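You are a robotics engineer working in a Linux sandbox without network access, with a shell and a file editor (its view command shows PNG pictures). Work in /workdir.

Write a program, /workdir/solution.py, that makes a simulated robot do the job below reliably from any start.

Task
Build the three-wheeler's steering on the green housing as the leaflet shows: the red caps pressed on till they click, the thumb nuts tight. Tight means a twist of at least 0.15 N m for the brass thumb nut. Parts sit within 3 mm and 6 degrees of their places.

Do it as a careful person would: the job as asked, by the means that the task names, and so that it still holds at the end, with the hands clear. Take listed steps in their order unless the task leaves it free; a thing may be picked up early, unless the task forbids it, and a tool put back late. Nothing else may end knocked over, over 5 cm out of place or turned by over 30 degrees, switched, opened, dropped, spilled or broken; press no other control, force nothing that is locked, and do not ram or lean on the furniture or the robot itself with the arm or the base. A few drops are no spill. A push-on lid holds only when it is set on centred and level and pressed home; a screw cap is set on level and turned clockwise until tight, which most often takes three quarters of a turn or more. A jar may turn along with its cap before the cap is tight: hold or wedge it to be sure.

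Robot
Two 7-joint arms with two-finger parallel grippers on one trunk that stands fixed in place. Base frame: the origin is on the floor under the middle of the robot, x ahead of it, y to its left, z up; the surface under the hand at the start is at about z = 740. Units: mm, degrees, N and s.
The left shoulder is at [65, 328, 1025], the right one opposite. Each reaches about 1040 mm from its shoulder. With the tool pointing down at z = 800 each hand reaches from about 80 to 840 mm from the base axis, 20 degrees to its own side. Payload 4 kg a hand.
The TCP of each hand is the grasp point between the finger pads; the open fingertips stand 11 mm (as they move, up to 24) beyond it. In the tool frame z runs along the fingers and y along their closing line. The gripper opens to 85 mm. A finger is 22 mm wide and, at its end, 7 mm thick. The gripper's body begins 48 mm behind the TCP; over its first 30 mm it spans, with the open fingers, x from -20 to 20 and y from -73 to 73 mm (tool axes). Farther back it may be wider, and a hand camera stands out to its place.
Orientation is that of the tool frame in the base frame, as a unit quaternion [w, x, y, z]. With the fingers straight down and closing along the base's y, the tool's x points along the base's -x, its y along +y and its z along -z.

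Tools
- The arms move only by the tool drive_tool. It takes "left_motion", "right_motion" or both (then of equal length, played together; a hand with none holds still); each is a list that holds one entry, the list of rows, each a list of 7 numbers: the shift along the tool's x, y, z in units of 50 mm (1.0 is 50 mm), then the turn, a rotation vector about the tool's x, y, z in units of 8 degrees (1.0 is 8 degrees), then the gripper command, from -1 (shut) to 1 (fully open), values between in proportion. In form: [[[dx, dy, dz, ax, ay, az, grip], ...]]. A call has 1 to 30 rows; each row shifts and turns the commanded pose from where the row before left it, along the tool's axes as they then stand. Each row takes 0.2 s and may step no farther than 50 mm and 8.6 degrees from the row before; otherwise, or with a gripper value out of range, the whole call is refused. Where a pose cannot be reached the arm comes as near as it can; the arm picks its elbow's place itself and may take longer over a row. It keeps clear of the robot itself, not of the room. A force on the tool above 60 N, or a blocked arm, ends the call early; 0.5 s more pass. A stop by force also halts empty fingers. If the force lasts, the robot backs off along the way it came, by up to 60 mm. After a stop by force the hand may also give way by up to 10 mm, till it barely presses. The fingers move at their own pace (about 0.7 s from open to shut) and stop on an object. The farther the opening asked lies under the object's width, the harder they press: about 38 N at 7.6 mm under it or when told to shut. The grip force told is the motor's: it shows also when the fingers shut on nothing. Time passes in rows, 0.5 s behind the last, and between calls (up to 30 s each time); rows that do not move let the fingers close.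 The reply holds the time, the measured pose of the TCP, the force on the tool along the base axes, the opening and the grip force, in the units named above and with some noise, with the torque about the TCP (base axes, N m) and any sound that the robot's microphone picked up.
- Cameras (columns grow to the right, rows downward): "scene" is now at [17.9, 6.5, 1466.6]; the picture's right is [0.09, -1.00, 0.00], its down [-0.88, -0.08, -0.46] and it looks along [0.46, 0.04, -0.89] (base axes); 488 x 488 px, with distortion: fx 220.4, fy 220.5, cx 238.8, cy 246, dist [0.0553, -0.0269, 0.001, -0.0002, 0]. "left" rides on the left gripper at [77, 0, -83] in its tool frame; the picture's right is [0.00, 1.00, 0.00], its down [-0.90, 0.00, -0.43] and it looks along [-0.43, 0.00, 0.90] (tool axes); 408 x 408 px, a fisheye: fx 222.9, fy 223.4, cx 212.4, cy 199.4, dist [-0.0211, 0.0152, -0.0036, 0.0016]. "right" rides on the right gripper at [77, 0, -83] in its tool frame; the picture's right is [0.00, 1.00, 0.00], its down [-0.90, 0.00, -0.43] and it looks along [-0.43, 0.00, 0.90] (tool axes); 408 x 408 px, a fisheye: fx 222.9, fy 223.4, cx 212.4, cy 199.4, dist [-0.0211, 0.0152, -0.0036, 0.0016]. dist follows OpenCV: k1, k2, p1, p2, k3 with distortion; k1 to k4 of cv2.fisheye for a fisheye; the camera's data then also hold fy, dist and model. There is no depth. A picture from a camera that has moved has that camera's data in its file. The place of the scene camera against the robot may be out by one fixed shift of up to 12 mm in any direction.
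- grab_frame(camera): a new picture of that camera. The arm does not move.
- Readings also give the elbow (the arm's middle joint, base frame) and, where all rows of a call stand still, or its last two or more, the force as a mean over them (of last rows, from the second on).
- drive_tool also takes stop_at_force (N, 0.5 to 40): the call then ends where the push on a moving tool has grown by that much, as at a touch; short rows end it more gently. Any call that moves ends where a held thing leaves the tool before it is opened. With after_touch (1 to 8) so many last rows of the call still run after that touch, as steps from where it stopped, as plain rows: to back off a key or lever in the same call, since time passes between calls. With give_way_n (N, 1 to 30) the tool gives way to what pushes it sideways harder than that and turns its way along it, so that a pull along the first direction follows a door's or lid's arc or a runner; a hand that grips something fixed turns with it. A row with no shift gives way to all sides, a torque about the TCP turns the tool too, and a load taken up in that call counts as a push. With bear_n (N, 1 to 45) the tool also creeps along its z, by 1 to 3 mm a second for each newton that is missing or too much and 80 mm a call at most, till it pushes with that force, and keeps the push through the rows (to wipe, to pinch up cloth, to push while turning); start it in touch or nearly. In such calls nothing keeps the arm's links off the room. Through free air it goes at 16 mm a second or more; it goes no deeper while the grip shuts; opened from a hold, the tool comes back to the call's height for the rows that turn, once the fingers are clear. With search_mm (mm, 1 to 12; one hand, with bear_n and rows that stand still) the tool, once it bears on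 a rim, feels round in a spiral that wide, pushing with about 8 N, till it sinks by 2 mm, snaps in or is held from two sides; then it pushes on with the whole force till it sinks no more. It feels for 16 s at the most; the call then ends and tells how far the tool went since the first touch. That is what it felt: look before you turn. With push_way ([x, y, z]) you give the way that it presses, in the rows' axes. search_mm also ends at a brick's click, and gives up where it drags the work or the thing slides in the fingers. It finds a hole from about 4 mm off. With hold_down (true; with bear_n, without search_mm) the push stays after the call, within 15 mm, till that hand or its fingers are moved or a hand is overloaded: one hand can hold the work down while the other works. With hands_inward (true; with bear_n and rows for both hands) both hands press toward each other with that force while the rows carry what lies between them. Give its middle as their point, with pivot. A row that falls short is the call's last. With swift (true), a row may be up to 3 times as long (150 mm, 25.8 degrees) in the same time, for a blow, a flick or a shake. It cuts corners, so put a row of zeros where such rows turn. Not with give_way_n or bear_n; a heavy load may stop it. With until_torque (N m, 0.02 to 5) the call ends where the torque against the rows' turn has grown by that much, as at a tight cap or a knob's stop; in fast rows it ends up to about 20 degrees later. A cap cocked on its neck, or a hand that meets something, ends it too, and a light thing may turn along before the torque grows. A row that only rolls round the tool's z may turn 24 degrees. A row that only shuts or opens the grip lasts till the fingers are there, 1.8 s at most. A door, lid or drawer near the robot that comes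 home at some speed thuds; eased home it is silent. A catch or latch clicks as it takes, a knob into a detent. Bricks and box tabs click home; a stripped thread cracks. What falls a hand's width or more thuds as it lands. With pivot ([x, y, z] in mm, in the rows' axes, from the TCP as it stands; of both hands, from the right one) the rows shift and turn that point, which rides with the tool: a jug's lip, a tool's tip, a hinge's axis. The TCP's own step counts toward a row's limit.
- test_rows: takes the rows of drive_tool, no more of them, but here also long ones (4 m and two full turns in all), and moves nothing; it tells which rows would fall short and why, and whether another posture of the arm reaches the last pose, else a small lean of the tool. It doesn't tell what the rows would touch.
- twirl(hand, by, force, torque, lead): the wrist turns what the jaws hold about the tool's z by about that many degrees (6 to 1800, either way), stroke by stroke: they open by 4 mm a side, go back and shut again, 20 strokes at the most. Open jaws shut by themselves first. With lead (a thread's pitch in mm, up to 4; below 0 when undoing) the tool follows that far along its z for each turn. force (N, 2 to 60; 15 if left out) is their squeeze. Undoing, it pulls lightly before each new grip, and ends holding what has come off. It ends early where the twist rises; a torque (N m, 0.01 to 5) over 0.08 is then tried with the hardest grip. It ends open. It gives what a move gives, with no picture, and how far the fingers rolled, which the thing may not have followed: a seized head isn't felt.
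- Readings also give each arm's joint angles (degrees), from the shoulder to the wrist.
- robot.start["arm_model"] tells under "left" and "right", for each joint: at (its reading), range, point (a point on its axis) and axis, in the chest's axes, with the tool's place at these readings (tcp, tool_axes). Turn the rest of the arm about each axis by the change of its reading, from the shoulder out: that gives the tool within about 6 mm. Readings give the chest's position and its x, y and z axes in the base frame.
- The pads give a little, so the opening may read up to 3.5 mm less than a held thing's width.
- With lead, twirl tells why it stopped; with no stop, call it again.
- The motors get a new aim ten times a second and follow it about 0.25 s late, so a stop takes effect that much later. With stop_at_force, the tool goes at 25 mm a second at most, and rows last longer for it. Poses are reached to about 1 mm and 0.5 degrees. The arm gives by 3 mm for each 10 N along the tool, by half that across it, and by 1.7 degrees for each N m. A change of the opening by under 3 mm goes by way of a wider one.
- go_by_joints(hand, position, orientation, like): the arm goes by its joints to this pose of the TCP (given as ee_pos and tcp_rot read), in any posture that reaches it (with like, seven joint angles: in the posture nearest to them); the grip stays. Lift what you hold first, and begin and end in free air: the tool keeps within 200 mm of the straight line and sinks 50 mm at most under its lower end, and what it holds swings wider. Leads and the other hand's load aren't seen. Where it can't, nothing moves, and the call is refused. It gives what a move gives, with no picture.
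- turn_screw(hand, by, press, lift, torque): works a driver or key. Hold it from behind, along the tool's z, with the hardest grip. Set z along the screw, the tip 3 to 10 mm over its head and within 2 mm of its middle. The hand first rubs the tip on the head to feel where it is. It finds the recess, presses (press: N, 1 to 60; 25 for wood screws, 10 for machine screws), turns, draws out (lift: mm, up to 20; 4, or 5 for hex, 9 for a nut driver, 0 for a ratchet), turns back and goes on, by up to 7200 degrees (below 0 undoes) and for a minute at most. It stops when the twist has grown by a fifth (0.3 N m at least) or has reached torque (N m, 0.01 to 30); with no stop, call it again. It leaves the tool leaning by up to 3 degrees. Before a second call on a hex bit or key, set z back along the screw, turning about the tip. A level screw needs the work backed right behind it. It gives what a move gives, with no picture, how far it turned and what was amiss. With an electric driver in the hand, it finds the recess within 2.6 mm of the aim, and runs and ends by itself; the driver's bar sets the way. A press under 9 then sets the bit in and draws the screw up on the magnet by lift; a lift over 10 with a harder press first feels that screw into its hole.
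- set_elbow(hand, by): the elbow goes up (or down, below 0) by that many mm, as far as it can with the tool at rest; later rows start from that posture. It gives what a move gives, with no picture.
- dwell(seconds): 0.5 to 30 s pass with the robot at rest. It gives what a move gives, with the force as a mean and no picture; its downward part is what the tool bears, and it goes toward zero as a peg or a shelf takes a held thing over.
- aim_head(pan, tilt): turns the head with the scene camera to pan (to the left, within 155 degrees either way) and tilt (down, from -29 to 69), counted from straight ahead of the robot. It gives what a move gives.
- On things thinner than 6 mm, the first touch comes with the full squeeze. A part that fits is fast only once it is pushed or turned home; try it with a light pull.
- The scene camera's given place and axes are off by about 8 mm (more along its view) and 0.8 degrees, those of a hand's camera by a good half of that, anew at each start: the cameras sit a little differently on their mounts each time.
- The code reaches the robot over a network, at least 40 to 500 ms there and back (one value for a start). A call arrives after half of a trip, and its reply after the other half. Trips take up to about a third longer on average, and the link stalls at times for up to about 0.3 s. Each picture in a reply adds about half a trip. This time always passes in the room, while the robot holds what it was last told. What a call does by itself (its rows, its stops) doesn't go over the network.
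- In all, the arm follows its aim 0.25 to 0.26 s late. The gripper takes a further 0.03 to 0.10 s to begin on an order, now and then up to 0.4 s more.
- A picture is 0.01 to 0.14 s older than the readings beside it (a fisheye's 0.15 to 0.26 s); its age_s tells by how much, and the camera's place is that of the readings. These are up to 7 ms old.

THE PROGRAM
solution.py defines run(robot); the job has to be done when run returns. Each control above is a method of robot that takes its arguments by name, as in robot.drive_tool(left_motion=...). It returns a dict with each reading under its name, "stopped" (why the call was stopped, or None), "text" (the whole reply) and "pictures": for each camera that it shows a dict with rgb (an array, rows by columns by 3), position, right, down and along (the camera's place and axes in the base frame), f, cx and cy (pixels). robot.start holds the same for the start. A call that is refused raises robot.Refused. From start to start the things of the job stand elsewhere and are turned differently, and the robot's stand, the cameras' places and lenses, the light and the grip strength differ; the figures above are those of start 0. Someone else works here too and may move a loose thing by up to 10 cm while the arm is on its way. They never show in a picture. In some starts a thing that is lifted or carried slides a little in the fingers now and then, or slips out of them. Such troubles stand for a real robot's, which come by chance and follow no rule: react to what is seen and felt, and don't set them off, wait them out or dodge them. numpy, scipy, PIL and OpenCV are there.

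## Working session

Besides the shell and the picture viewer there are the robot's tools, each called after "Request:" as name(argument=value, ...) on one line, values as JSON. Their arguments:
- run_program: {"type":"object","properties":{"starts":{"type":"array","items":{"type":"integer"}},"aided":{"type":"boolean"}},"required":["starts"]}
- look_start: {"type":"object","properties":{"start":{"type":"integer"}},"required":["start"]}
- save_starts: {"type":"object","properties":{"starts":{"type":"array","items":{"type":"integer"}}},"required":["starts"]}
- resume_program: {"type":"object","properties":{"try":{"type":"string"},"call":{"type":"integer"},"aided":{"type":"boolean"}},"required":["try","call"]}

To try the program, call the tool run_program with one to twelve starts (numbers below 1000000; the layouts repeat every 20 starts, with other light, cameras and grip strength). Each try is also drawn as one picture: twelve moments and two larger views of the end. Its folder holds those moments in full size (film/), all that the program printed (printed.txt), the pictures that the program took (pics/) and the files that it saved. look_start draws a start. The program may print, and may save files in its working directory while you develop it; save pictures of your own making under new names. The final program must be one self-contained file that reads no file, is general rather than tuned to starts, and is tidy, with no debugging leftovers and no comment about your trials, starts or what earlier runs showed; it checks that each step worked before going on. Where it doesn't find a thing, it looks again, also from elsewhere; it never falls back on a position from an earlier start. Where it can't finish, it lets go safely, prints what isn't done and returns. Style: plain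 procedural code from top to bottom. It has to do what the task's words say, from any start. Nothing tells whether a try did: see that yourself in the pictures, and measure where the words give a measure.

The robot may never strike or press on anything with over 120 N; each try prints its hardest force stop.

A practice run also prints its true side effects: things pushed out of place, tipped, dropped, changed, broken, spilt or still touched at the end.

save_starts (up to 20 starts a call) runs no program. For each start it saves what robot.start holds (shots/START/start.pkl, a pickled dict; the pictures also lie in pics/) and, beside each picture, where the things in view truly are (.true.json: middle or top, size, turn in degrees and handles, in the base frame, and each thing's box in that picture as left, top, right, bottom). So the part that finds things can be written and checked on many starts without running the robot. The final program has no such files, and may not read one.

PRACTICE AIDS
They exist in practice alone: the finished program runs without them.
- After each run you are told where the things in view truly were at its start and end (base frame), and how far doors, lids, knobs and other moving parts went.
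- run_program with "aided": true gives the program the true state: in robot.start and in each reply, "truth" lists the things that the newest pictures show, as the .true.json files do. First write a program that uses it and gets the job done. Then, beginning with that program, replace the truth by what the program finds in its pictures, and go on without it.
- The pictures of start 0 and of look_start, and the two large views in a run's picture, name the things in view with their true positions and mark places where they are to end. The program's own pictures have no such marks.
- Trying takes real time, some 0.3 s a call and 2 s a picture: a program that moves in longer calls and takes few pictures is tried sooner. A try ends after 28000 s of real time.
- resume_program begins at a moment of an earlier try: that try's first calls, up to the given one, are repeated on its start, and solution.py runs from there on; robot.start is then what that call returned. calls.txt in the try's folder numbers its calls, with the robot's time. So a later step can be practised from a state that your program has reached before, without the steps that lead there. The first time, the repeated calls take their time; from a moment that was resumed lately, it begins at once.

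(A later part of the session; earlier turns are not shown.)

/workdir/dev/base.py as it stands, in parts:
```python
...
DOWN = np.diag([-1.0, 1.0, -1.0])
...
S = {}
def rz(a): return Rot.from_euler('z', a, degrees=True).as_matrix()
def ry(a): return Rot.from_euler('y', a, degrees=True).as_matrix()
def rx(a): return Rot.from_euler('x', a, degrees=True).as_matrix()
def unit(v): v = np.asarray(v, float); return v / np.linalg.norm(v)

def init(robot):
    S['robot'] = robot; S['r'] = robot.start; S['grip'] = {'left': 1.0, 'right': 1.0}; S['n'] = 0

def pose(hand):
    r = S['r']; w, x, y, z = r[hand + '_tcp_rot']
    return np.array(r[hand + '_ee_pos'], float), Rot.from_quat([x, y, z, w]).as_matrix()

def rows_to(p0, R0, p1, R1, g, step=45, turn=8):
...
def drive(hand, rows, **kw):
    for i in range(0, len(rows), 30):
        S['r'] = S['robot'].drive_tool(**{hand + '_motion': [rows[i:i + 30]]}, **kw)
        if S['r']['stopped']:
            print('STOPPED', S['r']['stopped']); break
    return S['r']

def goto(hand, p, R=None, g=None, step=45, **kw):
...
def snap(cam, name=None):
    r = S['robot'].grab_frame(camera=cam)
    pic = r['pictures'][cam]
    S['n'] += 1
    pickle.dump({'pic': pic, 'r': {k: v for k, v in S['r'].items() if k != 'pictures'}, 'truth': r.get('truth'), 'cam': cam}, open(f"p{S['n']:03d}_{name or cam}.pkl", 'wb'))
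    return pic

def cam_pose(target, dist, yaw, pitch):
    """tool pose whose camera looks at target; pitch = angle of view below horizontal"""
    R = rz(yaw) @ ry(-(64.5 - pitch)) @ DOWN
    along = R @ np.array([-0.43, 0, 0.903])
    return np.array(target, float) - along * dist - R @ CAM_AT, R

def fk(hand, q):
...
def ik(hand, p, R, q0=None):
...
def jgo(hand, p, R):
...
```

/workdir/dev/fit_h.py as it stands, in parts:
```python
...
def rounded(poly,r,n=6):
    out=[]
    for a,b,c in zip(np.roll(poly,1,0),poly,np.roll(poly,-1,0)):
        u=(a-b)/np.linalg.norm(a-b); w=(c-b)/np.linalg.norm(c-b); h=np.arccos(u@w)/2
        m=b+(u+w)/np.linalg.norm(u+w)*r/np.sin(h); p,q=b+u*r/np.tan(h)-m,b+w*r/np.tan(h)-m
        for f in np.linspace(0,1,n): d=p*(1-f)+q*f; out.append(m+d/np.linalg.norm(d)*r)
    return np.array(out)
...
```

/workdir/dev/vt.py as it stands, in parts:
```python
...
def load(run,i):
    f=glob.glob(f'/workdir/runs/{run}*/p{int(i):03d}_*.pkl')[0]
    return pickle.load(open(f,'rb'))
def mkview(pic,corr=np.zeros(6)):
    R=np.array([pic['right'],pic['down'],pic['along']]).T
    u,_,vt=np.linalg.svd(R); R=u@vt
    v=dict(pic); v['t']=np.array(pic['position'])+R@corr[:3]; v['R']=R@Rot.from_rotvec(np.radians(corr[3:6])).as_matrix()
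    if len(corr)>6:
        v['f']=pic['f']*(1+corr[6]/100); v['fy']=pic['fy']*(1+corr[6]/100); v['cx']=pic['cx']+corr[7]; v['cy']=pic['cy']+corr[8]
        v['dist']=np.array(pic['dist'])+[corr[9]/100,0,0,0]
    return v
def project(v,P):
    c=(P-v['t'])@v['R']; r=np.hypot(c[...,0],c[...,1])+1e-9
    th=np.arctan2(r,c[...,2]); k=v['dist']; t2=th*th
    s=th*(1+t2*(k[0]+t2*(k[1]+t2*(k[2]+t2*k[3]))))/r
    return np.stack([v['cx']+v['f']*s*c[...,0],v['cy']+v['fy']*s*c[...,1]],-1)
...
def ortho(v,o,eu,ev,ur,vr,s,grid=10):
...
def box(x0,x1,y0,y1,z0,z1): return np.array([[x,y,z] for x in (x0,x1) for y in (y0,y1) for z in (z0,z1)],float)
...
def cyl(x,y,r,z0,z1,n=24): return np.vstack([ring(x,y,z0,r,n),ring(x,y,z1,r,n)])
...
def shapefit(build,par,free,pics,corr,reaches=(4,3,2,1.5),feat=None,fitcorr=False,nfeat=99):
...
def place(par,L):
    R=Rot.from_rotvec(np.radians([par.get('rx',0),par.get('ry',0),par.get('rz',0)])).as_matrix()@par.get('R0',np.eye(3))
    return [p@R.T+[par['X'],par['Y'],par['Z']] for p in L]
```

View /workdir/pics/m.png

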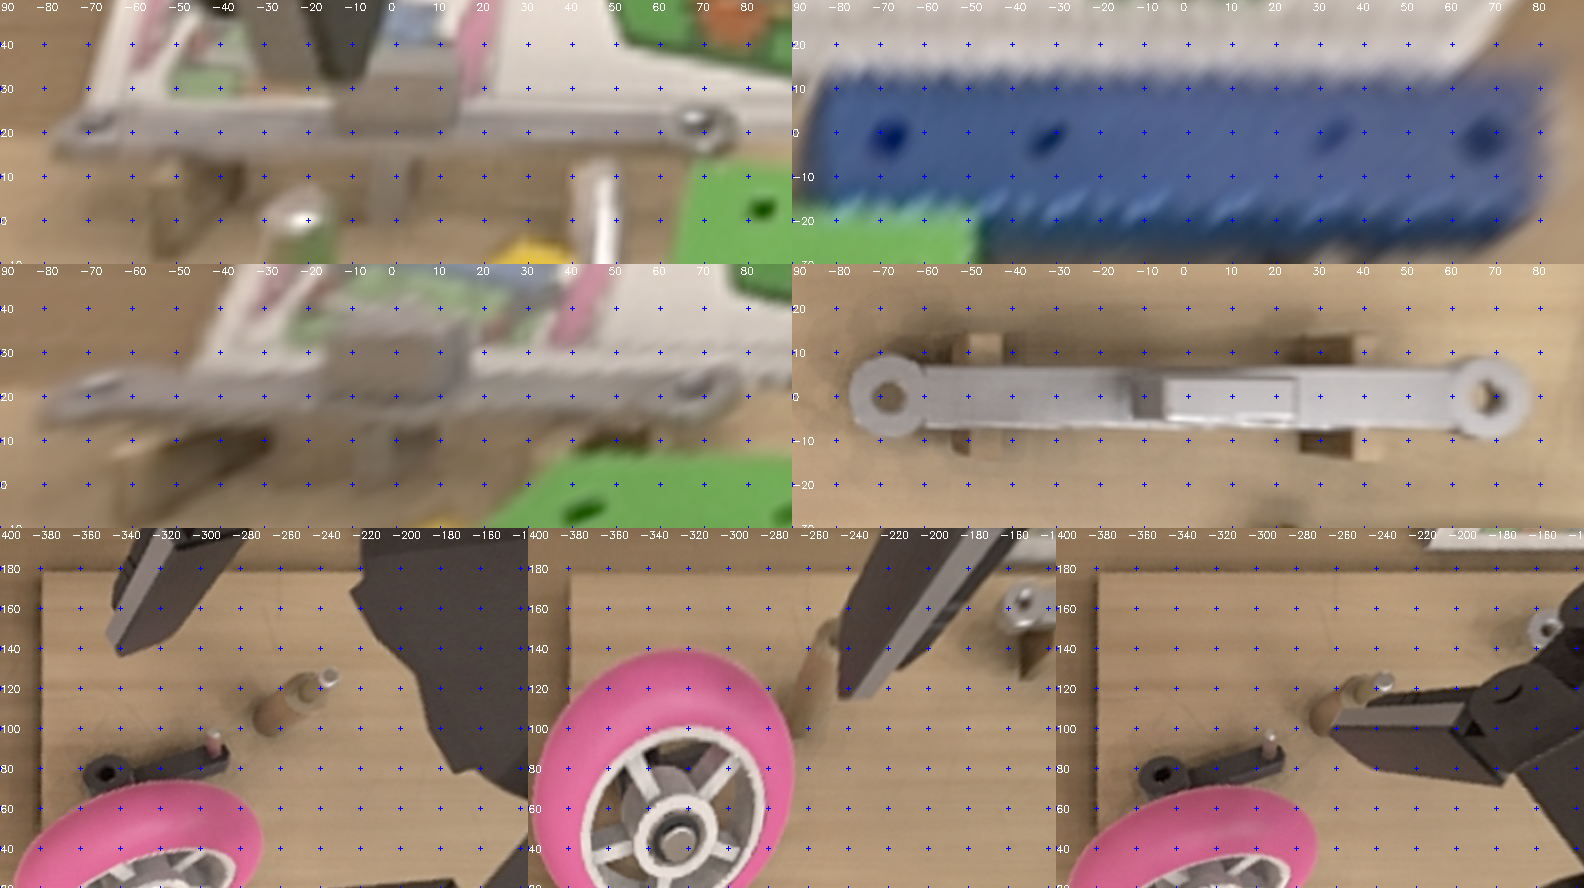

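```bash
cd /workdir
cat > dev/t3.py <<'E'
def run(robot):
    init(robot)
    hx, hy = 586, 86
    jgo('right', [400, -350, 1050], rz(90) @ DOWN)
    R = rz(-90) @ DOWN
    jgo('left', [hx, hy + 150, 900], R)
    r = robot.grab_frame(camera='left'); print(r.keys(), r['text'])
    p = np.array([hx, hy + 150, 820.])
    for i in range(4): goto('left', p, R)
    for i in range(3):
        S['r'] = robot.dwell(seconds=0.5); print('dwell', pose('left')[0])
    for i in range(3):
        drive('left', [[0, 0, 0, 0, 0, 0, 1]] * 2); print('zero', pose('left')[0], S['r']['time'])
    for d in (.3, .3, .3, .3, -.3, -.3, -.3, 1, 1, -1, -1, 3, -3):
        a = pose('left')[0]; drive('left', [[d / 50, 0, 0, 0, 0, 0, 1]]); print('step', d, np.round(pose('left')[0] - a, 1))
    for d in (20, -20, 20, -20):
        a = pose('left')[0]; drive('left', [[0, 0, d / 250, 0, 0, 0, 1]] * 5 + [[0, 0, 0, 0, 0, 0, 1]] * 2); print('zstep', d, np.round(pose('left')[0] - a, 1))
    for g in (1, .4, 0, -.4, -.7, -1):
        drive('left', [[0, 0, 0, 0, 0, 0, g]]); S['grip']['left'] = g
        goto('left', [hx, hy + 150, 785], R)
        snap('left', 'open%d' % S['r']['left_opening'])
        r = goto('left', [hx, hy + 150, 757], R, step=1, stop_at_force=3)
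        print('g', g, r['left_opening'], r['left_ee_pos'], r['left_ft_force'], r['time'])
        if g == -1: print(r['text'])
        goto('left', [hx, hy + 150, 790], R)
    goto('left', [hx, hy + 150, 900], R)
    r = robot.test_rows(left_motion=[[[0, 0, -1, 0, 0, 0, 1], [0, -9, 0, 0, 0, 0, 1]]]); print(r)
    r = robot.test_rows(left_motion=[[[0, 0, -1, 0, 0, 0, 1]]]); print(r)
    jgo('left', [500, 100, 900], DOWN @ rz(10))
    goto('left', [500, 100, 900], DOWN, g=-.4)
    p, R = cam_pose([480, 100, 980], 330, 90, 10)
    jgo('right', p, R); snap('right', 'side')
    goto('left', [480, 100, 900], rz(-90) @ DOWN); snap('right', 'front')
E
cat dev/base.py dev/t3.py > solution.py
```

```text
(no output)
```

Request:
run_program(starts=[6])

```text
start 6: the program ran to its end; ended at 123 s after 69 calls; force stops 0; side effects: none; picture: runs/005_start6/film.png
truly, at the start (base frame, mm): white nylon bush middle [516.0, 281.0, 762.0], turned -90.0 degrees; pink wheel knuckle middle [636.0, 421.0, 782.0], turned 18.0 degrees; yellow return block middle [676.0, 3.0, 760.0], turned 6.0 degrees; white nylon bush middle [516.0, -109.0, 762.0], turned -90.0 degrees; pink wheel knuckle middle [624.0, -179.0, 782.0], turned 81.0 degrees; yellow return block middle [678.0, 153.0, 760.0], turned -27.0 degrees; silver track rod middle [726.0, 191.0, 772.0], turned -90.0 degrees; blue clamp plate middle [726.0, -19.0, 766.0], turned -90.0 degrees; orange reflector middle [605.0, -23.0, 766.0], turned -138.0 degrees; red push-on cap middle [516.0, 341.0, 766.0], turned 90.0 degrees; brass thumb nut middle [516.0, 401.0, 766.0], turned 90.0 degrees; red push-on cap middle [516.0, -169.0, 766.0], turned 90.0 degrees; brass thumb nut middle [516.0, -229.0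, 766.0], turned 90.0 degrees; green steering housing middle [587.0, 86.0, 811.0], turned -90.0 degrees; steering board middle [616.0, 86.0, 776.0], turned -90.0 degrees
truly, at the end (base frame, mm): white nylon bush middle [516.0, 281.0, 762.0], turned -90.0 degrees; pink wheel knuckle middle [636.0, 421.0, 782.0], turned 18.0 degrees; yellow return block middle [676.0, 3.0, 760.0], turned 6.0 degrees; white nylon bush middle [516.0, -109.0, 762.0], turned -90.0 degrees; pink wheel knuckle middle [624.0, -179.0, 782.0], turned 81.0 degrees; yellow return block middle [678.0, 153.0, 760.0], turned -27.0 degrees; silver track rod middle [726.0, 191.0, 772.0], turned -90.0 degrees; blue clamp plate middle [726.0, -19.0, 766.0], turned -90.0 degrees; orange reflector middle [605.0, -23.0, 766.0], turned -138.0 degrees; red push-on cap middle [516.0, 341.0, 766.0], turned 90.0 degrees; brass thumb nut middle [516.0, 401.0, 766.0], turned 90.0 degrees; brass thumb nut middle [516.0, -229.0, 766.0], turned 90.0 degrees; green steering housing middle [587.0, 86.0, 811.0], turned -90.0 degrees; steering board middle [616.0, 86.0, 776.0], turned -90.0 degrees; steering leaflet middle [878.0, 86.0, 873.0], turned -90.0 degrees
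.8, 235.0, 775.9] [0.6, -0.5, 1.0] 83.8
goto left [586 236 790] err [-0.1 -0.1  0.1] [ 0.24 -0.08  0.32]
goto left [586 236 785] err [-0.1  0.4 -0.9] [ 0.16 -0.16 -0.32]
STOPPED stopped in row 11 (left hand): the force on the tool changed by as much as was asked; the commanded pose now lies on the row's line, as far along as the tool got
goto left [586 236 757] err [-0.4  0.5 19.3] [ 0.24 -0.08 -0.32]
g -0.7 12.2 [585.6, 236.5, 776.3] [0.9, 0.6, 0.5] 90.0
goto left [586 236 790] err [-0.4  0.6 -0.8] [-0.41  0.08  0.32]
goto left [586 236 785] err [-0.7 -0.4  0.2] [ 0.08  0.24 -0.16]
STOPPED stopped in row 12 (left hand): the force on the tool changed by as much as was asked; the commanded pose now lies on the row's line, as far along as the tool got
goto left [586 236 757] err [ 0. -1. 19.] [ 0.16 -0.32  0.32]
g -1 0.0 [586.0, 235.0, 776.0] [-0.6, -0.7, 0.3] 96.3
time: 96.3
left_ee_pos: [586.0, 235.0, 776.0]
left_tcp_rot: [0.001, 0.705, 0.709, 0.003]
left_ft_force: [-0.6, -0.7, 0.3]
left_wrist_torque: [0.03, 0.0, -0.01]
left_opening: 0.0
left_finger_force: 17.9
left_joint angles: [23.3, 49.0, 22.4, 88.0, -22.7, 47.4, -82.7]
left_elbow: [352.7, 208.8, 1299.0]
right_ee_pos: [399.9, -349.9, 1050.1]
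right_tcp_rot: [-0.001, 0.708, -0.706, -0.001]
right_ft_force: [0.0, -0.6, 0.7]
right_wrist_torque: [0.02, -0.01, 0.0]
right_opening: 85.5
right_finger_force: 0.0
right_joint angles: [-22.4, 6.1, -20.8, 99.8, 2.1, 74.5, -88.7]
right_elbow: [96.9, -348.3, 1440.5]
left joints allow a turn about the tool's z of: [320.0, -120.0]
chest position: [0.1, 0.0, 1024.7]
chest axes: [[1.0, 0.0, 0.0], [0.0, 1.0, 0.0], [0.0, 0.0, 1.0]]
head pan, tilt: [9.2, 56.4]
stopped in row 12 (left hand): the force on the tool changed by as much as was asked; the commanded pose now lies on the row's line, as far along as the tool got
goto left [586 236 790] err [ 0.  -0.1 -0.2] [ 0.08  0.24 -0.16]
goto left [586 236 900] err [ 0.2  1.7 -0.5] [ 0.   -0.16 -0.16]
{'stopped': None, 'text': 'every row is in reach', 'every row is in reach': '', 'pictures': {}}
{'stopped': None, 'text': 'every row is in reach', 'every row is in reach': '', 'pictures': {}}
jgo left [500 100 900] err [ 0.4  0.1 -0.5] [-0.01 -0.11  0.13] [-3. -0. -5. -0.  3. -0. -3.] 113.3 None
goto left [500 100 900] err [-0.6 -0.6  0.3] [ 0.    0.   -0.11]
jgo right [ 480. -113. 1052.] err [ 0.3 -0.2  0.3] [ 0.01 -0.07  0.14] [-0.  0. -0. -0.  0.  0. -0.] 117.9 None
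goto left [480 100 900] err [-1.   0.8  0.4] [-0.08  0.08  5.43]
```

```bash
cd /workdir; grep -v -E '^(right_|chest|head)' runs/005_start6/printed.txt | cut -c1-420 | head -90
```

```text
jgo right [ 400 -350 1050] err [-0.1  0.   0.1] [ 0.16 -0.    0.16] [-1.  0. -1.  0. -0.  0.  0.] 12.4 None
jgo left [586 236 900] err [ 0.1 -0.3 -0.1] [ 0.   -0.16 -0.08] [-0. -0. -0.  0.  0. -0. -0.] 25.4 None
dict_keys(['stopped', 'text', 'taken', 'pictures']) taken
goto left [586. 236. 820.] err [0.4 1.6 0.2] [ 0.08  0.24 -0.16]
goto left [586. 236. 820.] err [ 0.3 -1.5  0.1] [-0.24 -0.24  0.32]
goto left [586. 236. 820.] err [ 0.   1.  -0.4] [-0.16 -0.    0.16]
goto left [586. 236. 820.] err [-0.1 -1.  -0.1] [ 0.41  0.08 -0.32]
dwell [586.  235.1 820. ]
dwell [586.  235.1 820. ]
dwell [586.  235.1 820. ]
zero [586.  235.1 820. ] 34.1
zero [586.  235.1 820. ] 35.2
zero [586.  235.1 820. ] 36.3
step 0.3 [-0.8  0.1  0.8]
step 0.3 [ 0.   0.1 -0.1]
step 0.3 [0. 0. 0.]
step 0.3 [-0.2  1.1 -0.1]
step -0.3 [ 0.  -0.1  0.1]
step -0.3 [ 0.   0.  -0.1]
step -0.3 [ 0.2 -1.   0.2]
step 1 [-0.4  1.4 -0.4]
step 1 [-0.1  1.   0.1]
step -1 [ 0.2 -1.2  0.2]
step -1 [ 0.  -0.9 -0.2]
step 3 [-0.4  3.2  0.1]
step -3 [ 0.3 -3.4 -0.1]
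zstep 20 [ -0.5  -0.7 -20.1]
zstep -20 [ 0.1 -0.1 20.1]
zstep 20 [  0.6   0.1 -19.8]
zstep -20 [-0.7  0.5 19.9]
goto left [586 236 785] err [-0.3  0.7 -1.2] [-0.32  0.16  0.16]
STOPPED stopped in row 24 (left hand): the force on the tool changed by as much as was asked; the commanded pose now lies on the row's line, as far along as the tool got
goto left [586 236 757] err [1.4 0.2 6. ] [ 0.32  0.16 -0.32]
g 1 85.1 [587.4, 236.2, 763.0] [-0.9, 0.1, 0.9] 63.9
goto left [586 236 790] err [ 0.4 -0.8  0.5] [-0.24 -0.41  0.16]
goto left [586 236 785] err [-0.8  0.3 -0.2] [0.32 0.16 0.16]
STOPPED stopped in row 16 (left hand): the force on the tool changed by as much as was asked; the commanded pose now lies on the row's line, as far along as the tool got
goto left [586 236 757] err [-1.7  0.1 14.3] [-0.08  0.08 -0.16]
g 0.4 59.2 [584.3, 236.1, 771.3] [-0.5, -0.5, 0.7] 71.1
goto left [586 236 790] err [0.8 0.5 0.2] [-0.08  0.08 -0.16]
goto left [586 236 785] err [-0.5  0.4 -0.9] [-0.16 -0.    0.32]
STOPPED stopped in row 13 (left hand): the force on the tool changed by as much as was asked; the commanded pose now lies on the row's line, as far along as the tool got
goto left [586 236 757] err [-1.2  0.3 17.6] [0.41 0.08 0.32]
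g 0 42.1 [584.8, 236.3, 774.6] [-0.4, -0.8, 1.5] 77.5
goto left [586 236 790] err [ 0.3  0.5 -0.3] [-0.16 -0.   -0.16]
goto left [586 236 785] err [-0.4 -0.7  0. ] [-0.16 -0.   -0.16]
STOPPED stopped in row 12 (left hand): the force on the tool changed by as much as was asked; the commanded pose now lies on the row's line, as far along as the tool got
goto left [586 236 757] err [ 0.8 -1.  18.9] [-0.16 -0.   -0.16]
g -0.4 25.2 [586.8, 235.0, 775.9] [0.6, -0.5, 1.0] 83.8
goto left [586 236 790] err [-0.1 -0.1  0.1] [ 0.24 -0.08  0.32]
goto left [586 236 785] err [-0.1  0.4 -0.9] [ 0.16 -0.16 -0.32]
STOPPED stopped in row 11 (left hand): the force on the tool changed by as much as was asked; the commanded pose now lies on the row's line, as far along as the tool got
goto left [586 236 757] err [-0.4  0.5 19.3] [ 0.24 -0.08 -0.32]
g -0.7 12.2 [585.6, 236.5, 776.3] [0.9, 0.6, 0.5] 90.0
goto left [586 236 790] err [-0.4  0.6 -0.8] [-0.41  0.08  0.32]
goto left [586 236 785] err [-0.7 -0.4  0.2] [ 0.08  0.24 -0.16]
STOPPED stopped in row 12 (left hand): the force on the tool changed by as much as was asked; the commanded pose now lies on the row's line, as far along as the tool got
goto left [586 236 757] err [ 0. -1. 19.] [ 0.16 -0.32  0.32]
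g -1 0.0 [586.0, 235.0, 776.0] [-0.6, -0.7, 0.3] 96.3
time: 96.3
left_ee_pos: [586.0, 235.0, 776.0]
left_tcp_rot: [0.001, 0.705, 0.709, 0.003]
left_ft_force: [-0.6, -0.7, 0.3]
left_wrist_torque: [0.03, 0.0, -0.01]
left_opening: 0.0
left_finger_force: 17.9
left_joint angles: [23.3, 49.0, 22.4, 88.0, -22.7, 47.4, -82.7]
left_elbow: [352.7, 208.8, 1299.0]
left joints allow a turn about the tool's z of: [320.0, -120.0]
stopped in row 12 (left hand): the force on the tool changed by as much as was asked; the commanded pose now lies on the row's line, as far along as the tool got
goto left [586 236 790] err [ 0.  -0.1 -0.2] [ 0.08  0.24 -0.16]
goto left [586 236 900] err [ 0.2  1.7 -0.5] [ 0.   -0.16 -0.16]
{'stopped': None, 'text': 'every row is in reach', 'every row is in reach': '', 'pictures': {}}
{'stopped': None, 'text': 'every row is in reach', 'every row is in reach': '', 'pictures': {}}
jgo left [500 100 900] err [ 0.4  0.1 -0.5] [-0.01 -0.11  0.13] [-3. -0. -5. -0.  3. -0. -3.] 113.3 None
goto left [500 100 900] err [-0.6 -0.6  0.3] [ 0.    0.   -0.11]
jgo right [ 480. -113. 1052.] err [ 0.3 -0.2  0.3] [ 0.01 -0.07  0.14] [-0.  0. -0. -0.  0.  0. -0.] 117.9 None
goto left [480 100 900] err [-1.   0.8  0.4] [-0.08  0.08  5.43]
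```

```bash
cd /workdir && ls runs/005_start6/*.pkl | tr '\n' ' '; cat > dev/g.py <<'E'
import sys; sys.path.insert(0,'dev')
from vt import *
_,corr=pickle.load(open('dev/h2.pkl','rb'))
ims=[]
for i,ax in ((7,0),(8,1)):
    d=load('005',i); r=d['r']; w,x,y,z=r['left_tcp_rot']; R=Rot.from_quat([x,y,z,w]).as_matrix()
    ims.append(ortho(mkview(d['pic']),r['left_ee_pos'],R[:,ax],-R[:,2],(-120,120),(-40,260),2.5,20))
d=load('005',4); r=d['r']; w,x,y,z=r['left_tcp_rot']; R=Rot.from_quat([x,y,z,w]).as_matrix()
v=mkview(d['pic'],corr); im=np.ascontiguousarray(v['rgb'][...,::-1]); im=(255*(im/255.)**0.6).astype(np.uint8)
im=cv2.resize(im,None,fx=3,fy=3,interpolation=cv2.INTER_CUBIC)
o=r['left_opening']/2
for s in (1,-1):
    for p in project(v,box(-11,11,s*o,s*(o+7),23.9-37.5,23.9)@R.T+r['left_ee_pos']+np.array([-.22,.21,-.95])): cv2.circle(im,tuple(((p+.5)*3).astype(int)),2,(0,0,255),-1)
ims.append(im[-750:,430:840])
cv2.imwrite('pics/m.png',np.hstack(ims))
E
python3 dev/g.py
```

```text
runs/005_start6/p001_open85.pkl runs/005_start6/p002_open59.pkl runs/005_start6/p003_open42.pkl runs/005_start6/p004_open25.pkl runs/005_start6/p005_open12.pkl runs/005_start6/p006_open0.pkl runs/005_start6/p007_side.pkl runs/005_start6/p008_front.pkl 
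```

View /workdir/pics/m.png

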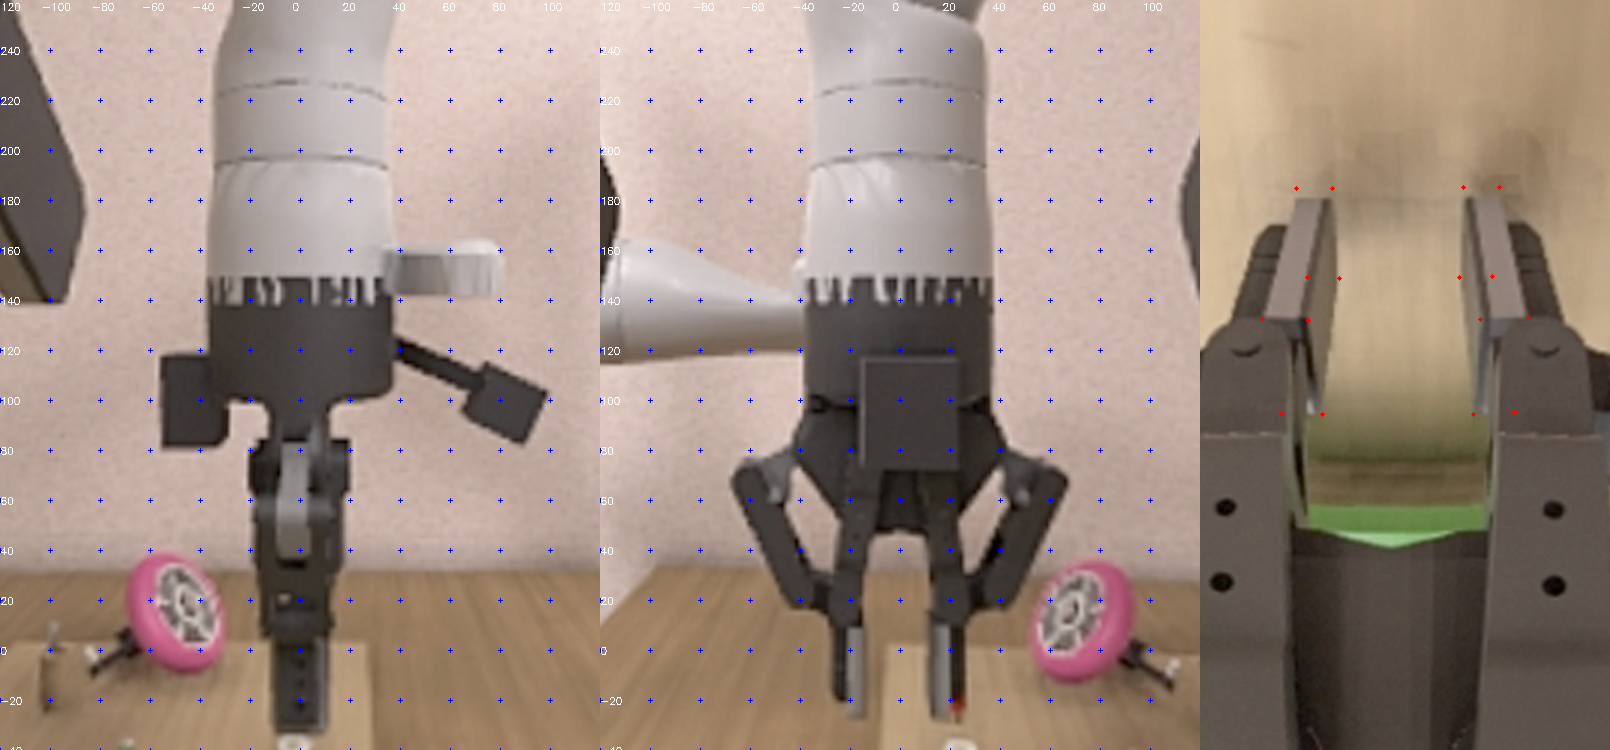

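```bash
cd /workdir
cat > dev/fit_k2.py <<'E'
import sys; sys.path.insert(0,'dev')
from fit_k import *
par=pickle.load(open('dev/k.pkl','rb'))
def show(par,b): print([round(par[k]-c,1) for k,c in zip('XYZ',b)],(Rot.from_rotvec(np.radians([par['rx'],par['ry'],par['rz']]))*Rot.from_matrix(par['R0'])).as_rotvec().round(4).tolist())
show(par,[-.22,.21,-.95])
pics=[load('004',i)['pic'] for i in range(51,66)]
R0=Rot.from_euler('z',81+90,degrees=True).as_matrix()@Rot.from_euler('x',-35,degrees=True).as_matrix()
par.update(side=-1,R0=R0,rx=0,ry=0,rz=0,ph=29); par['X'],par['Y'],par['Z']=np.array([624,-179,782])-R0@[-3.5,-25,12]
par,c,_=shapefit(build,par,'X Y Z rx ry rz'.split(),pics,np.zeros(6),reaches=(8,6,4,2,2),fitcorr=True)
show(par,[.85,0,.22])
def bb(p): return place(p,[box(-p['a'],p['a'],-p['b'],p['b'],-p['c'],p['c'])]),[]
pics=[load('004',i)['pic'] for i in range(1,25)]
for c,yaw,s in (([676,3,760],6,(13,8,8)),([678,153,760],-27,(13,8,8)),([605,-23,766],-138,(20,3.5,14))):
    p=dict(X=c[0],Y=c[1],Z=c[2],rz=yaw,rx=0,ry=0,R0=np.eye(3),a=s[0],b=s[1],c=s[2])
    p,_,_=shapefit(bb,p,'X Y Z rz a b c'.split(),pics,corr,reaches=(2,2,1.5),feat=lambda c:(c[...,0]-c[...,2])/(c[...,0]+c[...,2]+10)*2); show(p,[-.22,.21,-.95])
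def cc(p): return place(p,[cyl(0,0,p['r'],p['z0'],p['z1'])]),[]
for ids,y,r,z0,z1 in (((42,43,44),401,12.3,4,13),((45,46,47),341,7.5,0,12),((48,49,50),281,10.3,0,4)):
    shapefit(cc,dict(X=516,Y=y,Z=759.7,r=r,z0=z0,z1=z1),'X Y r z0 z1'.split(),[load('004',i)['pic'] for i in ids],corr,reaches=(3,2,2))
E
python3 dev/fit_k2.py | sed 's/np.float64//g' | cut -c1-150
```

```text
[(648.0), (428.4), (757.9)] [0.4093, 0.5718, 1.8181]
n 2759 med 0.24 X=618.81 Y=-191.72 Z=758.27 rx=-0.51 ry=-0.01 rz=-0.24 [-2.24  2.1   0.26  0.43 -0.03 -0.38]
[(618.0), (-191.7), (758.1)] [-0.0738, -0.8856, 2.8529]
n 333 med 0.18 X=675.10 Y=3.64 Z=759.57 rz=5.56 a=12.28 b=7.60 c=7.60 [ 2.6   0.83 -3.07 -0.32 -0.52  0.52  0.05 -1.34  0.18  0.33]
[(675.3), (3.4), (760.5)] [0.0, 0.0, 0.097]
n 344 med 0.172 X=677.38 Y=153.00 Z=759.38 rz=-26.94 a=12.65 b=7.48 c=7.39 [ 2.6   0.83 -3.07 -0.32 -0.52  0.52  0.05 -1.34  0.18  0.33]
[(677.6), (152.8), (760.3)] [0.0, 0.0, -0.4702]
n 519 med 0.199 X=604.37 Y=-22.10 Z=765.35 rz=-138.40 a=19.24 b=3.21 c=13.48 [ 2.6   0.83 -3.07 -0.32 -0.52  0.52  0.05 -1.34  0.18  0.33]
[(604.6), (-22.3), (766.3)] [0.0, 0.0, -2.4155]
n 201 med 0.247 X=515.50 Y=401.23 r=12.53 z0=3.81 z1=11.82 [ 2.6   0.83 -3.07 -0.32 -0.52  0.52  0.05 -1.34  0.18  0.33]
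n 129 med 0.142 X=515.47 Y=341.28 r=7.28 z0=-0.47 z1=10.15 [ 2.6   0.83 -3.07 -0.32 -0.52  0.52  0.05 -1.34  0.18  0.33]
n 161 med 0.174 X=515.41 Y=281.26 r=10.43 z0=-0.12 z1=3.38 [ 2.6   0.83 -3.07 -0.32 -0.52  0.52  0.05 -1.34  0.18  0.33]
```

```bash
cd /workdir && cat > dev/t4.py <<'E'
CMD = {}
def tip(o): return 24.3 - 57.15 + np.sqrt(57.15 ** 2 - (o / 2 - 6) ** 2)
def extra(r):
    return ' | '.join(l for l in r['text'].split('\n') if not l.startswith(('left_', 'right_', 'chest', 'head', 'time', 'left joints', 'right joints')))
def say(tag, hand):
    r = S['r']; print(f"{tag} t{r['time']} p{r[hand+'_ee_pos']} F{r.get(hand+'_mean force', r[hand+'_ft_force'])} o{r[hand+'_opening']} f{r[hand+'_finger_force']}", extra(r)[:330])
def J(hand, p, R):
    assert jgo(hand, p, R); CMD[hand] = (np.array(p, float), R)
def M(hand, p, R=None, step=45, **kw):
    p0, R0 = CMD[hand]; p = np.array(p, float); R = R0 if R is None else R
    r = drive(hand, rows_to(p0, R0, p, R, S['grip'][hand], step), **kw)
    if r['stopped']:
        d = unit(p - p0); p = p0 + d * (d @ (pose(hand)[0] - p0))
    CMD[hand] = (p, R); return r
def fine(hand, p):
    M(hand, p, step=10)
    for i in range(4):
        e = p - pose(hand)[0]
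        if np.linalg.norm(e[:2]) < .35 and abs(e[2]) < .7: break
        M(hand, CMD[hand][0] + .7 * e)
    print('fine', i, np.round(pose(hand)[0] - p, 1), np.round(CMD[hand][0] - p, 1))
def G(hand, o, n=1):
    S['grip'][hand] = o / 42.5 - 1
    drive(hand, [[0, 0, 0, 0, 0, 0, S['grip'][hand]]] * n)
def still(hand, n, **kw):
    drive(hand, [[0, 0, 0, 0, 0, 0, S['grip'][hand]]] * n, **kw); CMD[hand] = (pose(hand)[0], CMD[hand][1])
def do(name, hand, p, R, g, Rg, w, q, Q, entry, off=(0, 0, 0), squeeze=8, press=0, lift=900):
    print('=====', name)
    p = np.array(p, float); a = p + R @ g; A = R @ Rg
    J(hand, [a[0], a[1], lift], A); G(hand, w + 12)
    M(hand, a - A[:, 2] * 45); fine(hand, a); snap(hand, name + '_open')
    G(hand, max(0, w - squeeze), 2); say('shut', hand)
    a1 = pose(hand)[0]; a1 = a1 + A[:, 1] * (A[:, 1] @ (a - a1)); g = R.T @ (a1 - p)
    M(hand, CMD[hand][0] + [0, 0, 25], step=8); M(hand, [a[0], a[1], lift]); say('lifted', hand); snap(hand, name + '_held')
    b = np.array(q) + Q @ g + off; B = Q @ Rg
    J(hand, [b[0], b[1], lift], B)
    M(hand, b + [0, 0, entry + 15]); fine(hand, b + [0, 0, entry + 2]); snap(hand, name + '_over')
    r = M(hand, CMD[hand][0] - [0, 0, entry + 4], step=1.5, stop_at_force=4); say('down', hand); print('  off', np.round(pose(hand)[0] - b, 1))
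    if pose(hand)[0][2] - b[2] > 1.5 and not name.startswith('nut'):
        still(hand, 3, bear_n=press or 10, search_mm=3); say('search', hand); print('  off', np.round(pose(hand)[0] - b, 1))
    if name.startswith('nut'):
        still(hand, 3, bear_n=6); say('bear', hand); print('  off', np.round(pose(hand)[0] - b, 1))
        for i in range(5):
            S['r'] = S['robot'].twirl(hand=hand, by=1080, force=20, torque=0.25, lead=1.0); say('twirl', hand); print('  off', np.round(pose(hand)[0] - b, 1))
            if S['r']['stopped']: break
        CMD[hand] = pose(hand)
    snap(hand, name + '_in')
    G(hand, w + 7); M(hand, CMD[hand][0] + [0, 0, 50], step=15); 
    r = S['robot'].grab_frame(camera=hand)
    t = min([t for t in r['truth'] if name[:3] in t['name']], key=lambda t: np.linalg.norm(np.array(t['centre']) - q))
    print('TRUTH', t['centre'], t['yaw'], t['tilt'], t['foot_top_z']); snap(hand, name + '_done')
    M(hand, [*CMD[hand][0][:2], 920])
def run(robot):
    init(robot)
    H = np.array([586, 86.1, 791.3]); I = np.eye(3); v = lambda *a: np.array(a, float)
    park = {'left': ([400, 400, 1000], rz(-90) @ DOWN), 'right': ([400, -350, 1000], rz(90) @ DOWN)}
    J('left', *park['left']); J('right', *park['right'])
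    do('reflector', 'right', [604.8, -22.7, 766], rz(41.6), v(0, 0, 24.3 + 1), DOWN, 7, H + [-77.6, 0, 14], rz(90), 12, lift=885)
    J('right', *park['right'])
    do('block', 'left', [677.8, 152.8, 760], rz(-27), v(0, 0, 24.3 + 1), rz(-90) @ DOWN, 26, H + [-50, 18, 8], rz(90), 7, off=(1.5, 0, 0), lift=880)
    J('left', *park['left'])
    do('block', 'right', [675.6, 3.3, 760], rz(5.8), v(0, 0, 24.3 + 1), rz(90) @ DOWN, 26, H + [-50, -18, 8], rz(-90), 7, lift=870) if False else None
    do('bush', 'right', H + [-70, -195, -31], rz(45), v(0, 0, 24.1 + .7), DOWN, 20.5, H + [0, -68, 0], rz(90), 42, off=(1.5, 1, 0))
    K = Rot.from_rotvec([-0.0738, -0.8856, 2.8529]).as_matrix()
    do('knuckle', 'right', [618, -191.7, 758.1], K, v(0, -48, 12 + 40), rz(180) @ DOWN, 24, H + [0, -68, 4], I, 38, lift=915)
    J('right', *park['right'])
    do('bush', 'left', H + [-70, 195, -31], rz(-45), v(0, 0, 24.1 + .7), DOWN, 20.5, H + [0, 68, 0], rz(-90), 42)
    K = Rot.from_rotvec([0.4093, 0.5718, 1.8181]).as_matrix()
    do('knuckle', 'left', [648, 428.4, 757.9], K, v(0, 48, 12 + 40), DOWN, 24, H + [0, 68, 4], I, 38, lift=915)
    do('rod', 'left', H + [140, 105, 769 - 791], rz(-90), v(0, 0, 24.3 + 7), DOWN, 9, H + [-50, 0, 18], rz(-90), 15, lift=880)
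    do('cap', 'left', H + [-70, 255, -31], rz(-90), v(0, 0, 24.3 + 2), DOWN, 15, H + [-50, 68, 23.5], rz(-90), 10, press=25)
    J('left', *park['left'])
    do('cap', 'right', H + [-70, -255, -31], rz(90), v(0, 0, 24.3 + 2), DOWN, 15, H + [-50, -68, 23.5], rz(90), 10, press=15)
    do('plate', 'right', H + [140, -105, -29], rz(90), v(0, 0, 23.5 + 1), rx(-10) @ DOWN if False else DOWN, 32, H + [0, 0, 28.5], rz(90), 19, lift=890)
    do('nut', 'right', H + [-70, -315, -31], rz(90), v(0, 0, 24 + 4), DOWN, 25, H + [0, -32, 36.5], rz(90), 11)
    J('right', *park['right'])
    do('nut', 'left', H + [-70, 315, -31], rz(-90), v(0, 0, 24 + 4), DOWN, 25, H + [0, 32, 36.5], rz(-90), 11)
    J('left', *park['left'])
E
sed -i "s/print('STOPPED', S\['r'\]\['stopped'\]); break/break/" dev/base.py
cat dev/base.py dev/t4.py > solution.py
cat > dev/iktest.py <<'E'
exec(open('solution.py').read())
class Rb: start=pickle.load(open('shots/6/start.pkl','rb'))
init(Rb)
for h,p,R in (('right',[605,-23,885],rz(41)@DOWN),('right',[613,-15,956],rz(45)@DOWN),('right',[726,-19,890],rz(90)@DOWN),('right',[726,-19,790],rz(90)@DOWN),('right',[726,-19,890],rz(90)@ry(-20)@DOWN),('left',[726,191,880],rz(-90)@DOWN),('right',[586,18,900],rz(90)@DOWN),('left',[586,202,915],DOWN),('right',[586,-30,915],rz(180)@DOWN),('left',[536,104,880],DOWN),('right',[586,54,900],rz(90)@DOWN),('left',[678,153,880],rz(-117)@DOWN)):
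    q,ok=ik(h,np.array(p,float),R); print(h,p,ok,q.round(),fk(h,q)[0].round())
for h in ('left','right'):
    p,R,pts,axs=fk(h,np.zeros(7)); print(p.round(),R.round(2),pts.round(),axs.round(2))
E
python3 dev/iktest.py
```

```text
right [605, -23, 885] False [  28.   51.   -3.   57.    2.   72. -169.] [605. -23. 885.]
right [613, -15, 956] False [  25.   51.  -14.   45.   11.   85. -169.] [613. -15. 956.]
right [726, -19, 890] False [  27.   86.  -13.    8.   15.  111. -110.] [599. -55. 758.]
right [726, -19, 790] False [  25.   84.  -21.    8.   21.   96. -115.] [682. -26. 754.]
right [726, -19, 890] True [  12.   67.  -26.   27.    6.   80. -112.] [726. -19. 890.]
left [726, 191, 880] True [ 19.  62.  26.  37. -23.  85. -94.] [726. 191. 880.]
right [586, 18, 900] True [  25.   53.  -22.   53.   18.   77. -133.] [586.  18. 900.]
left [586, 202, 915] False [ 17.  38.   5.  78.  -4.  65. 169.] [586. 202. 915.]
right [586, -30, 915] True [ 19.  49. -25.  60.  19.  75. -41.] [586. -30. 915.]
left [536, 104, 880] True [ 33.  38.  13.  84.  -9.  59. 162.] [536. 104. 880.]
right [586, 54, 900] True [  29.   56.  -22.   46.   19.   80. -135.] [586.  54. 900.]
left [678, 153, 880] True [ 25.  55.  25.  52. -21.  76. -68.] [678. 153. 880.]
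[  60.  329. 2069.] [[-1. -0.  0.]
 [ 0. -1.  0.]
 [ 0.  0.  1.]] [[  60.  330.  896.]
 [  60.  335. 1025.]
 [  60.  342. 1235.]
 [  60.  335. 1445.]
 [  60.  329. 1654.]
 [  60.  329. 1760.]
 [  60.  329. 1927.]] [[ 0.  0. -1.]
 [ 0.  1.  0.]
 [ 0.  0.  1.]
 [ 0.  1.  0.]
 [ 0.  0.  1.]
 [ 0.  1.  0.]
 [ 0.  0.  1.]]
[  60. -329. 2069.] [[-1.  0. -0.]
 [-0. -1. -0.]
 [-0. -0.  1.]] [[  60. -330.  896.]
 [  60. -335. 1025.]
 [  60. -342. 1235.]
 [  60. -335. 1446.]
 [  60. -329. 1654.]
 [  60. -329. 1760.]
 [  60. -329. 1927.]] [[ 0.  0.  1.]
 [ 0.  1.  0.]
 [ 0.  0. -1.]
 [-0.  1. -0.]
 [ 0. -0. -1.]
 [-0.  1. -0.]
 [ 0.  0. -1.]]
```

```bash
cd /workdir && cat >> dev/base.py <<'E'

def wrap(a): return (a + 180) % 360 - 180
ARM = {}
def postures(hand, p, R):
    if hand not in ARM: ARM[hand] = fk(hand, np.zeros(7))
    tcp, R0, pts, axs = ARM[hand]
    sh = np.array([pts[0][0], pts[0][1], pts[1][2]]); a, b, c = pts[3][2] - sh[2], pts[5][2] - pts[3][2], tcp[2] - pts[5][2]
    w = p - R[:, 2] * c - sh; d = np.linalg.norm(w)
    if d > a + b - 12 or d < 260: return np.zeros((0, 7)), np.zeros(0)
    n = w / d; up = unit([0, 0, 1] - n * n[2]); out = np.cross(up, n) * np.sign(sh[1])
    sw = np.radians(np.arange(-40, 61, 5.0)); k = (a * a + d * d - b * b) / (2 * d)
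    e = n * k + np.sqrt(a * a - k * k) * (np.cos(sw)[:, None] * up + np.sin(sw)[:, None] * out)
    u, f = e / a, (w - e) / b; y = np.cross(u, f); y /= np.linalg.norm(y, axis=1)[:, None]
    U = np.stack([np.cross(y, u), y, u], 2); F = np.stack([np.cross(y, f), y, f], 2)
    zyz = lambda M: np.c_[np.arctan2(M[:, 1, 2], M[:, 0, 2]), np.arccos(np.clip(M[:, 2, 2], -1, 1)), np.arctan2(M[:, 2, 1], -M[:, 2, 0])]
    q = np.degrees(np.c_[zyz(U), np.arccos(np.sum(u * f, 1)), zyz(F.transpose(0, 2, 1) @ R @ R0.T)])
    q = wrap(np.vstack([q, q * [1, 1, 1, 1, 1, -1, 1] + [0, 0, 0, 0, 180, 0, 180]])) * np.sign(axs.sum(1))
    lim = np.array(S['robot'].start['arm_model'][hand]['range'])
    room = np.minimum(q - lim[:, 0], lim[:, 1] - q).min(1)
    cost = np.tile(np.abs(np.degrees(sw) - 10), 2) + 2 * np.maximum(0, 25 - room) + np.repeat([0, 20], len(sw))
    return q[room > 6], cost[room > 6]
def ik(hand, p, R, q0=None):
    q, c = postures(hand, p, R)
    if not len(q): return np.zeros(7), False
    return q[c.argmin()], True
E
sed -i "s/rx(-10) @ DOWN if False else DOWN, 32/ry(-20) @ DOWN, 32/; s/v(0, 0, 23.5 + 1), ry/v(-8, 0, 27), ry/" dev/t4.py; cat dev/base.py dev/t4.py > solution.py; python3 dev/iktest.py | head -12
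```

```text
right [605, -23, 885] True [  15.   55.  -36.   57. -150.  -76.   -5.] [601. -26. 891.]
right [613, -15, 956] True [  28.   50.   -6.   45.    5.   85. -167.] [612. -14. 957.]
right [726, -19, 890] False [0. 0. 0. 0. 0. 0. 0.] [  60. -329. 2069.]
right [726, -19, 790] False [0. 0. 0. 0. 0. 0. 0.] [  60. -329. 2069.]
right [726, -19, 890] True [  15.   66.  -11.   28.   -9.   80. -108.] [725. -18. 892.]
left [726, 191, 880] True [   9.   61.  -11.   36.   10.   83. -105.] [725. 190. 882.]
right [586, 18, 900] True [  29.   51.  -12.   54.   10.   76. -129.] [584.  18. 902.]
left [586, 202, 915] True [ -3.  40. -30.  78.  20.  67. 151.] [581. 202. 919.]
right [586, -30, 915] True [ 24.  47. -13.  60.  10.  74. -36.] [584. -30. 917.]
left [536, 104, 880] True [ 16.  39. -15.  84.  11.  59. 146.] [533. 104. 882.]
right [586, 54, 900] True [  32.   55.  -12.   46.   10.   79. -131.] [584.  54. 902.]
left [678, 153, 880] True [ 11.  54. -12.  52.  10.  75. -84.] [676. 152. 882.]
```

Request:
run_program(starts=[6], aided=true)

```text
start 6: the program crashed; ended at 49 s after 16 calls; force stops 0; side effects: nose reflector is still touched; picture: runs/006_start6/film.png
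truly, at the start (base frame, mm): white nylon bush middle [516.0, 281.0, 762.0], turned -90.0 degrees; pink wheel knuckle middle [636.0, 421.0, 782.0], turned 18.0 degrees; yellow return block middle [676.0, 3.0, 760.0], turned 6.0 degrees; white nylon bush middle [516.0, -109.0, 762.0], turned -90.0 degrees; pink wheel knuckle middle [624.0, -179.0, 782.0], turned 81.0 degrees; yellow return block middle [678.0, 153.0, 760.0], turned -27.0 degrees; silver track rod middle [726.0, 191.0, 772.0], turned -90.0 degrees; blue clamp plate middle [726.0, -19.0, 766.0], turned -90.0 degrees; orange reflector middle [605.0, -23.0, 766.0], turned -138.0 degrees; red push-on cap middle [516.0, 341.0, 766.0], turned 90.0 degrees; brass thumb nut middle [516.0, 401.0, 766.0], turned 90.0 degrees; red push-on cap middle [516.0, -169.0, 766.0], turned 90.0 degrees; brass thumb nut middle [516.0, -229.0, 766.0], turned 90.0 degrees; green steering housing middle [587.0, 86.0, 811.0], turned -90.0 degrees; steering board middle [616.0, 86.0, 776.0], turned -90.0 degrees
truly, at the end (base frame, mm): white nylon bush middle [516.0, 281.0, 762.0], turned -90.0 degrees; pink wheel knuckle middle [636.0, 421.0, 782.0], turned 18.0 degrees; yellow return block middle [676.0, 3.0, 760.0], turned 6.0 degrees; white nylon bush middle [516.0, -109.0, 762.0], turned -90.0 degrees; pink wheel knuckle middle [623.0, -179.0, 782.0], turned 81.0 degrees; yellow return block middle [678.0, 153.0, 760.0], turned -27.0 degrees; silver track rod middle [726.0, 191.0, 772.0], turned -90.0 degrees; blue clamp plate middle [726.0, -19.0, 766.0], turned -90.0 degrees; orange reflector middle [603.0, -21.0, 857.0], turned -138.0 degrees; red push-on cap middle [516.0, 341.0, 766.0], turned 90.0 degrees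; brass thumb nut middle [516.0, 401.0, 766.0], turned 90.0 degrees; red push-on cap middle [516.0, -169.0, 766.0], turned 90.0 degrees; brass thumb nut middle [516.0, -229.0, 766.0], turned 90.0 degrees; green steering housing middle [587.0, 87.0, 811.0], turned -91.0 degrees; steering board middle [616.0, 86.0, 776.0], turned -90.0 degrees; steering leaflet middle [878.0, 86.0, 873.0], turned -90.0 degrees
jgo left [ 400  400 1000] err [-0.5  0.2  0.4] [ 0.16  0.   -0.32] [ 4.  1.  5. -1. -0. -0.  1.] 13.0 None
jgo right [ 400 -350 1000] err [ 0.4 -0.2  0.1] [0.   0.   0.16] [ 4.  1.  5. -1.  0. -0.  1.] 25.8 None
===== reflector
jgo right [605. -23. 885.] err [0.2 0.2 0.3] [ 0.19 -0.17  0.13] [-0.  1. -1. -1.  1.  0. -1.] 36.4 None
fine 3 [ 4.2 -1.9  5.1] [-13.5   7.4 -17.8]
shut t45.8 p[606.4, -22.7, 795.6] F[11.79, -12.92, 29.23] o7.2 f25.1 
lifted t48.5 p[603.6, -19.6, 886.2] F[0.4, 1.4, 0.4] o7.2 f24.5 
refused it found no way there; nothing moved
Traceback (most recent call last):
  File "solution.py", line 200, in run
    do('reflector', 'right', [604.8, -22.7, 766], rz(41.6), v(0, 0, 24.3 + 1), DOWN, 7, H + [-77.6, 0, 14], rz(90), 12, lift=885)
    ~~^^^^^^^^^^^^^^^^^^^^^^^^^^^^^^^^^^^^^^^^^^^^^^^^^^^^^^^^^^^^^^^^^^^^^^^^^^^^^^^^^^^^^^^^^^^^^^^^^^^^^^^^^^^^^^^^^^^^^^^^^^^
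  File "solution.py", line 178, in do
    J(hand, [b[0], b[1], lift], B)
    ~^^^^^^^^^^^^^^^^^^^^^^^^^^^^^
  File "solution.py", line 150, in J
    assert jgo(hand, p, R); CMD[hand] = (np.array(p, float), R)
           ~~~^^^^^^^^^^^^
AssertionError
```

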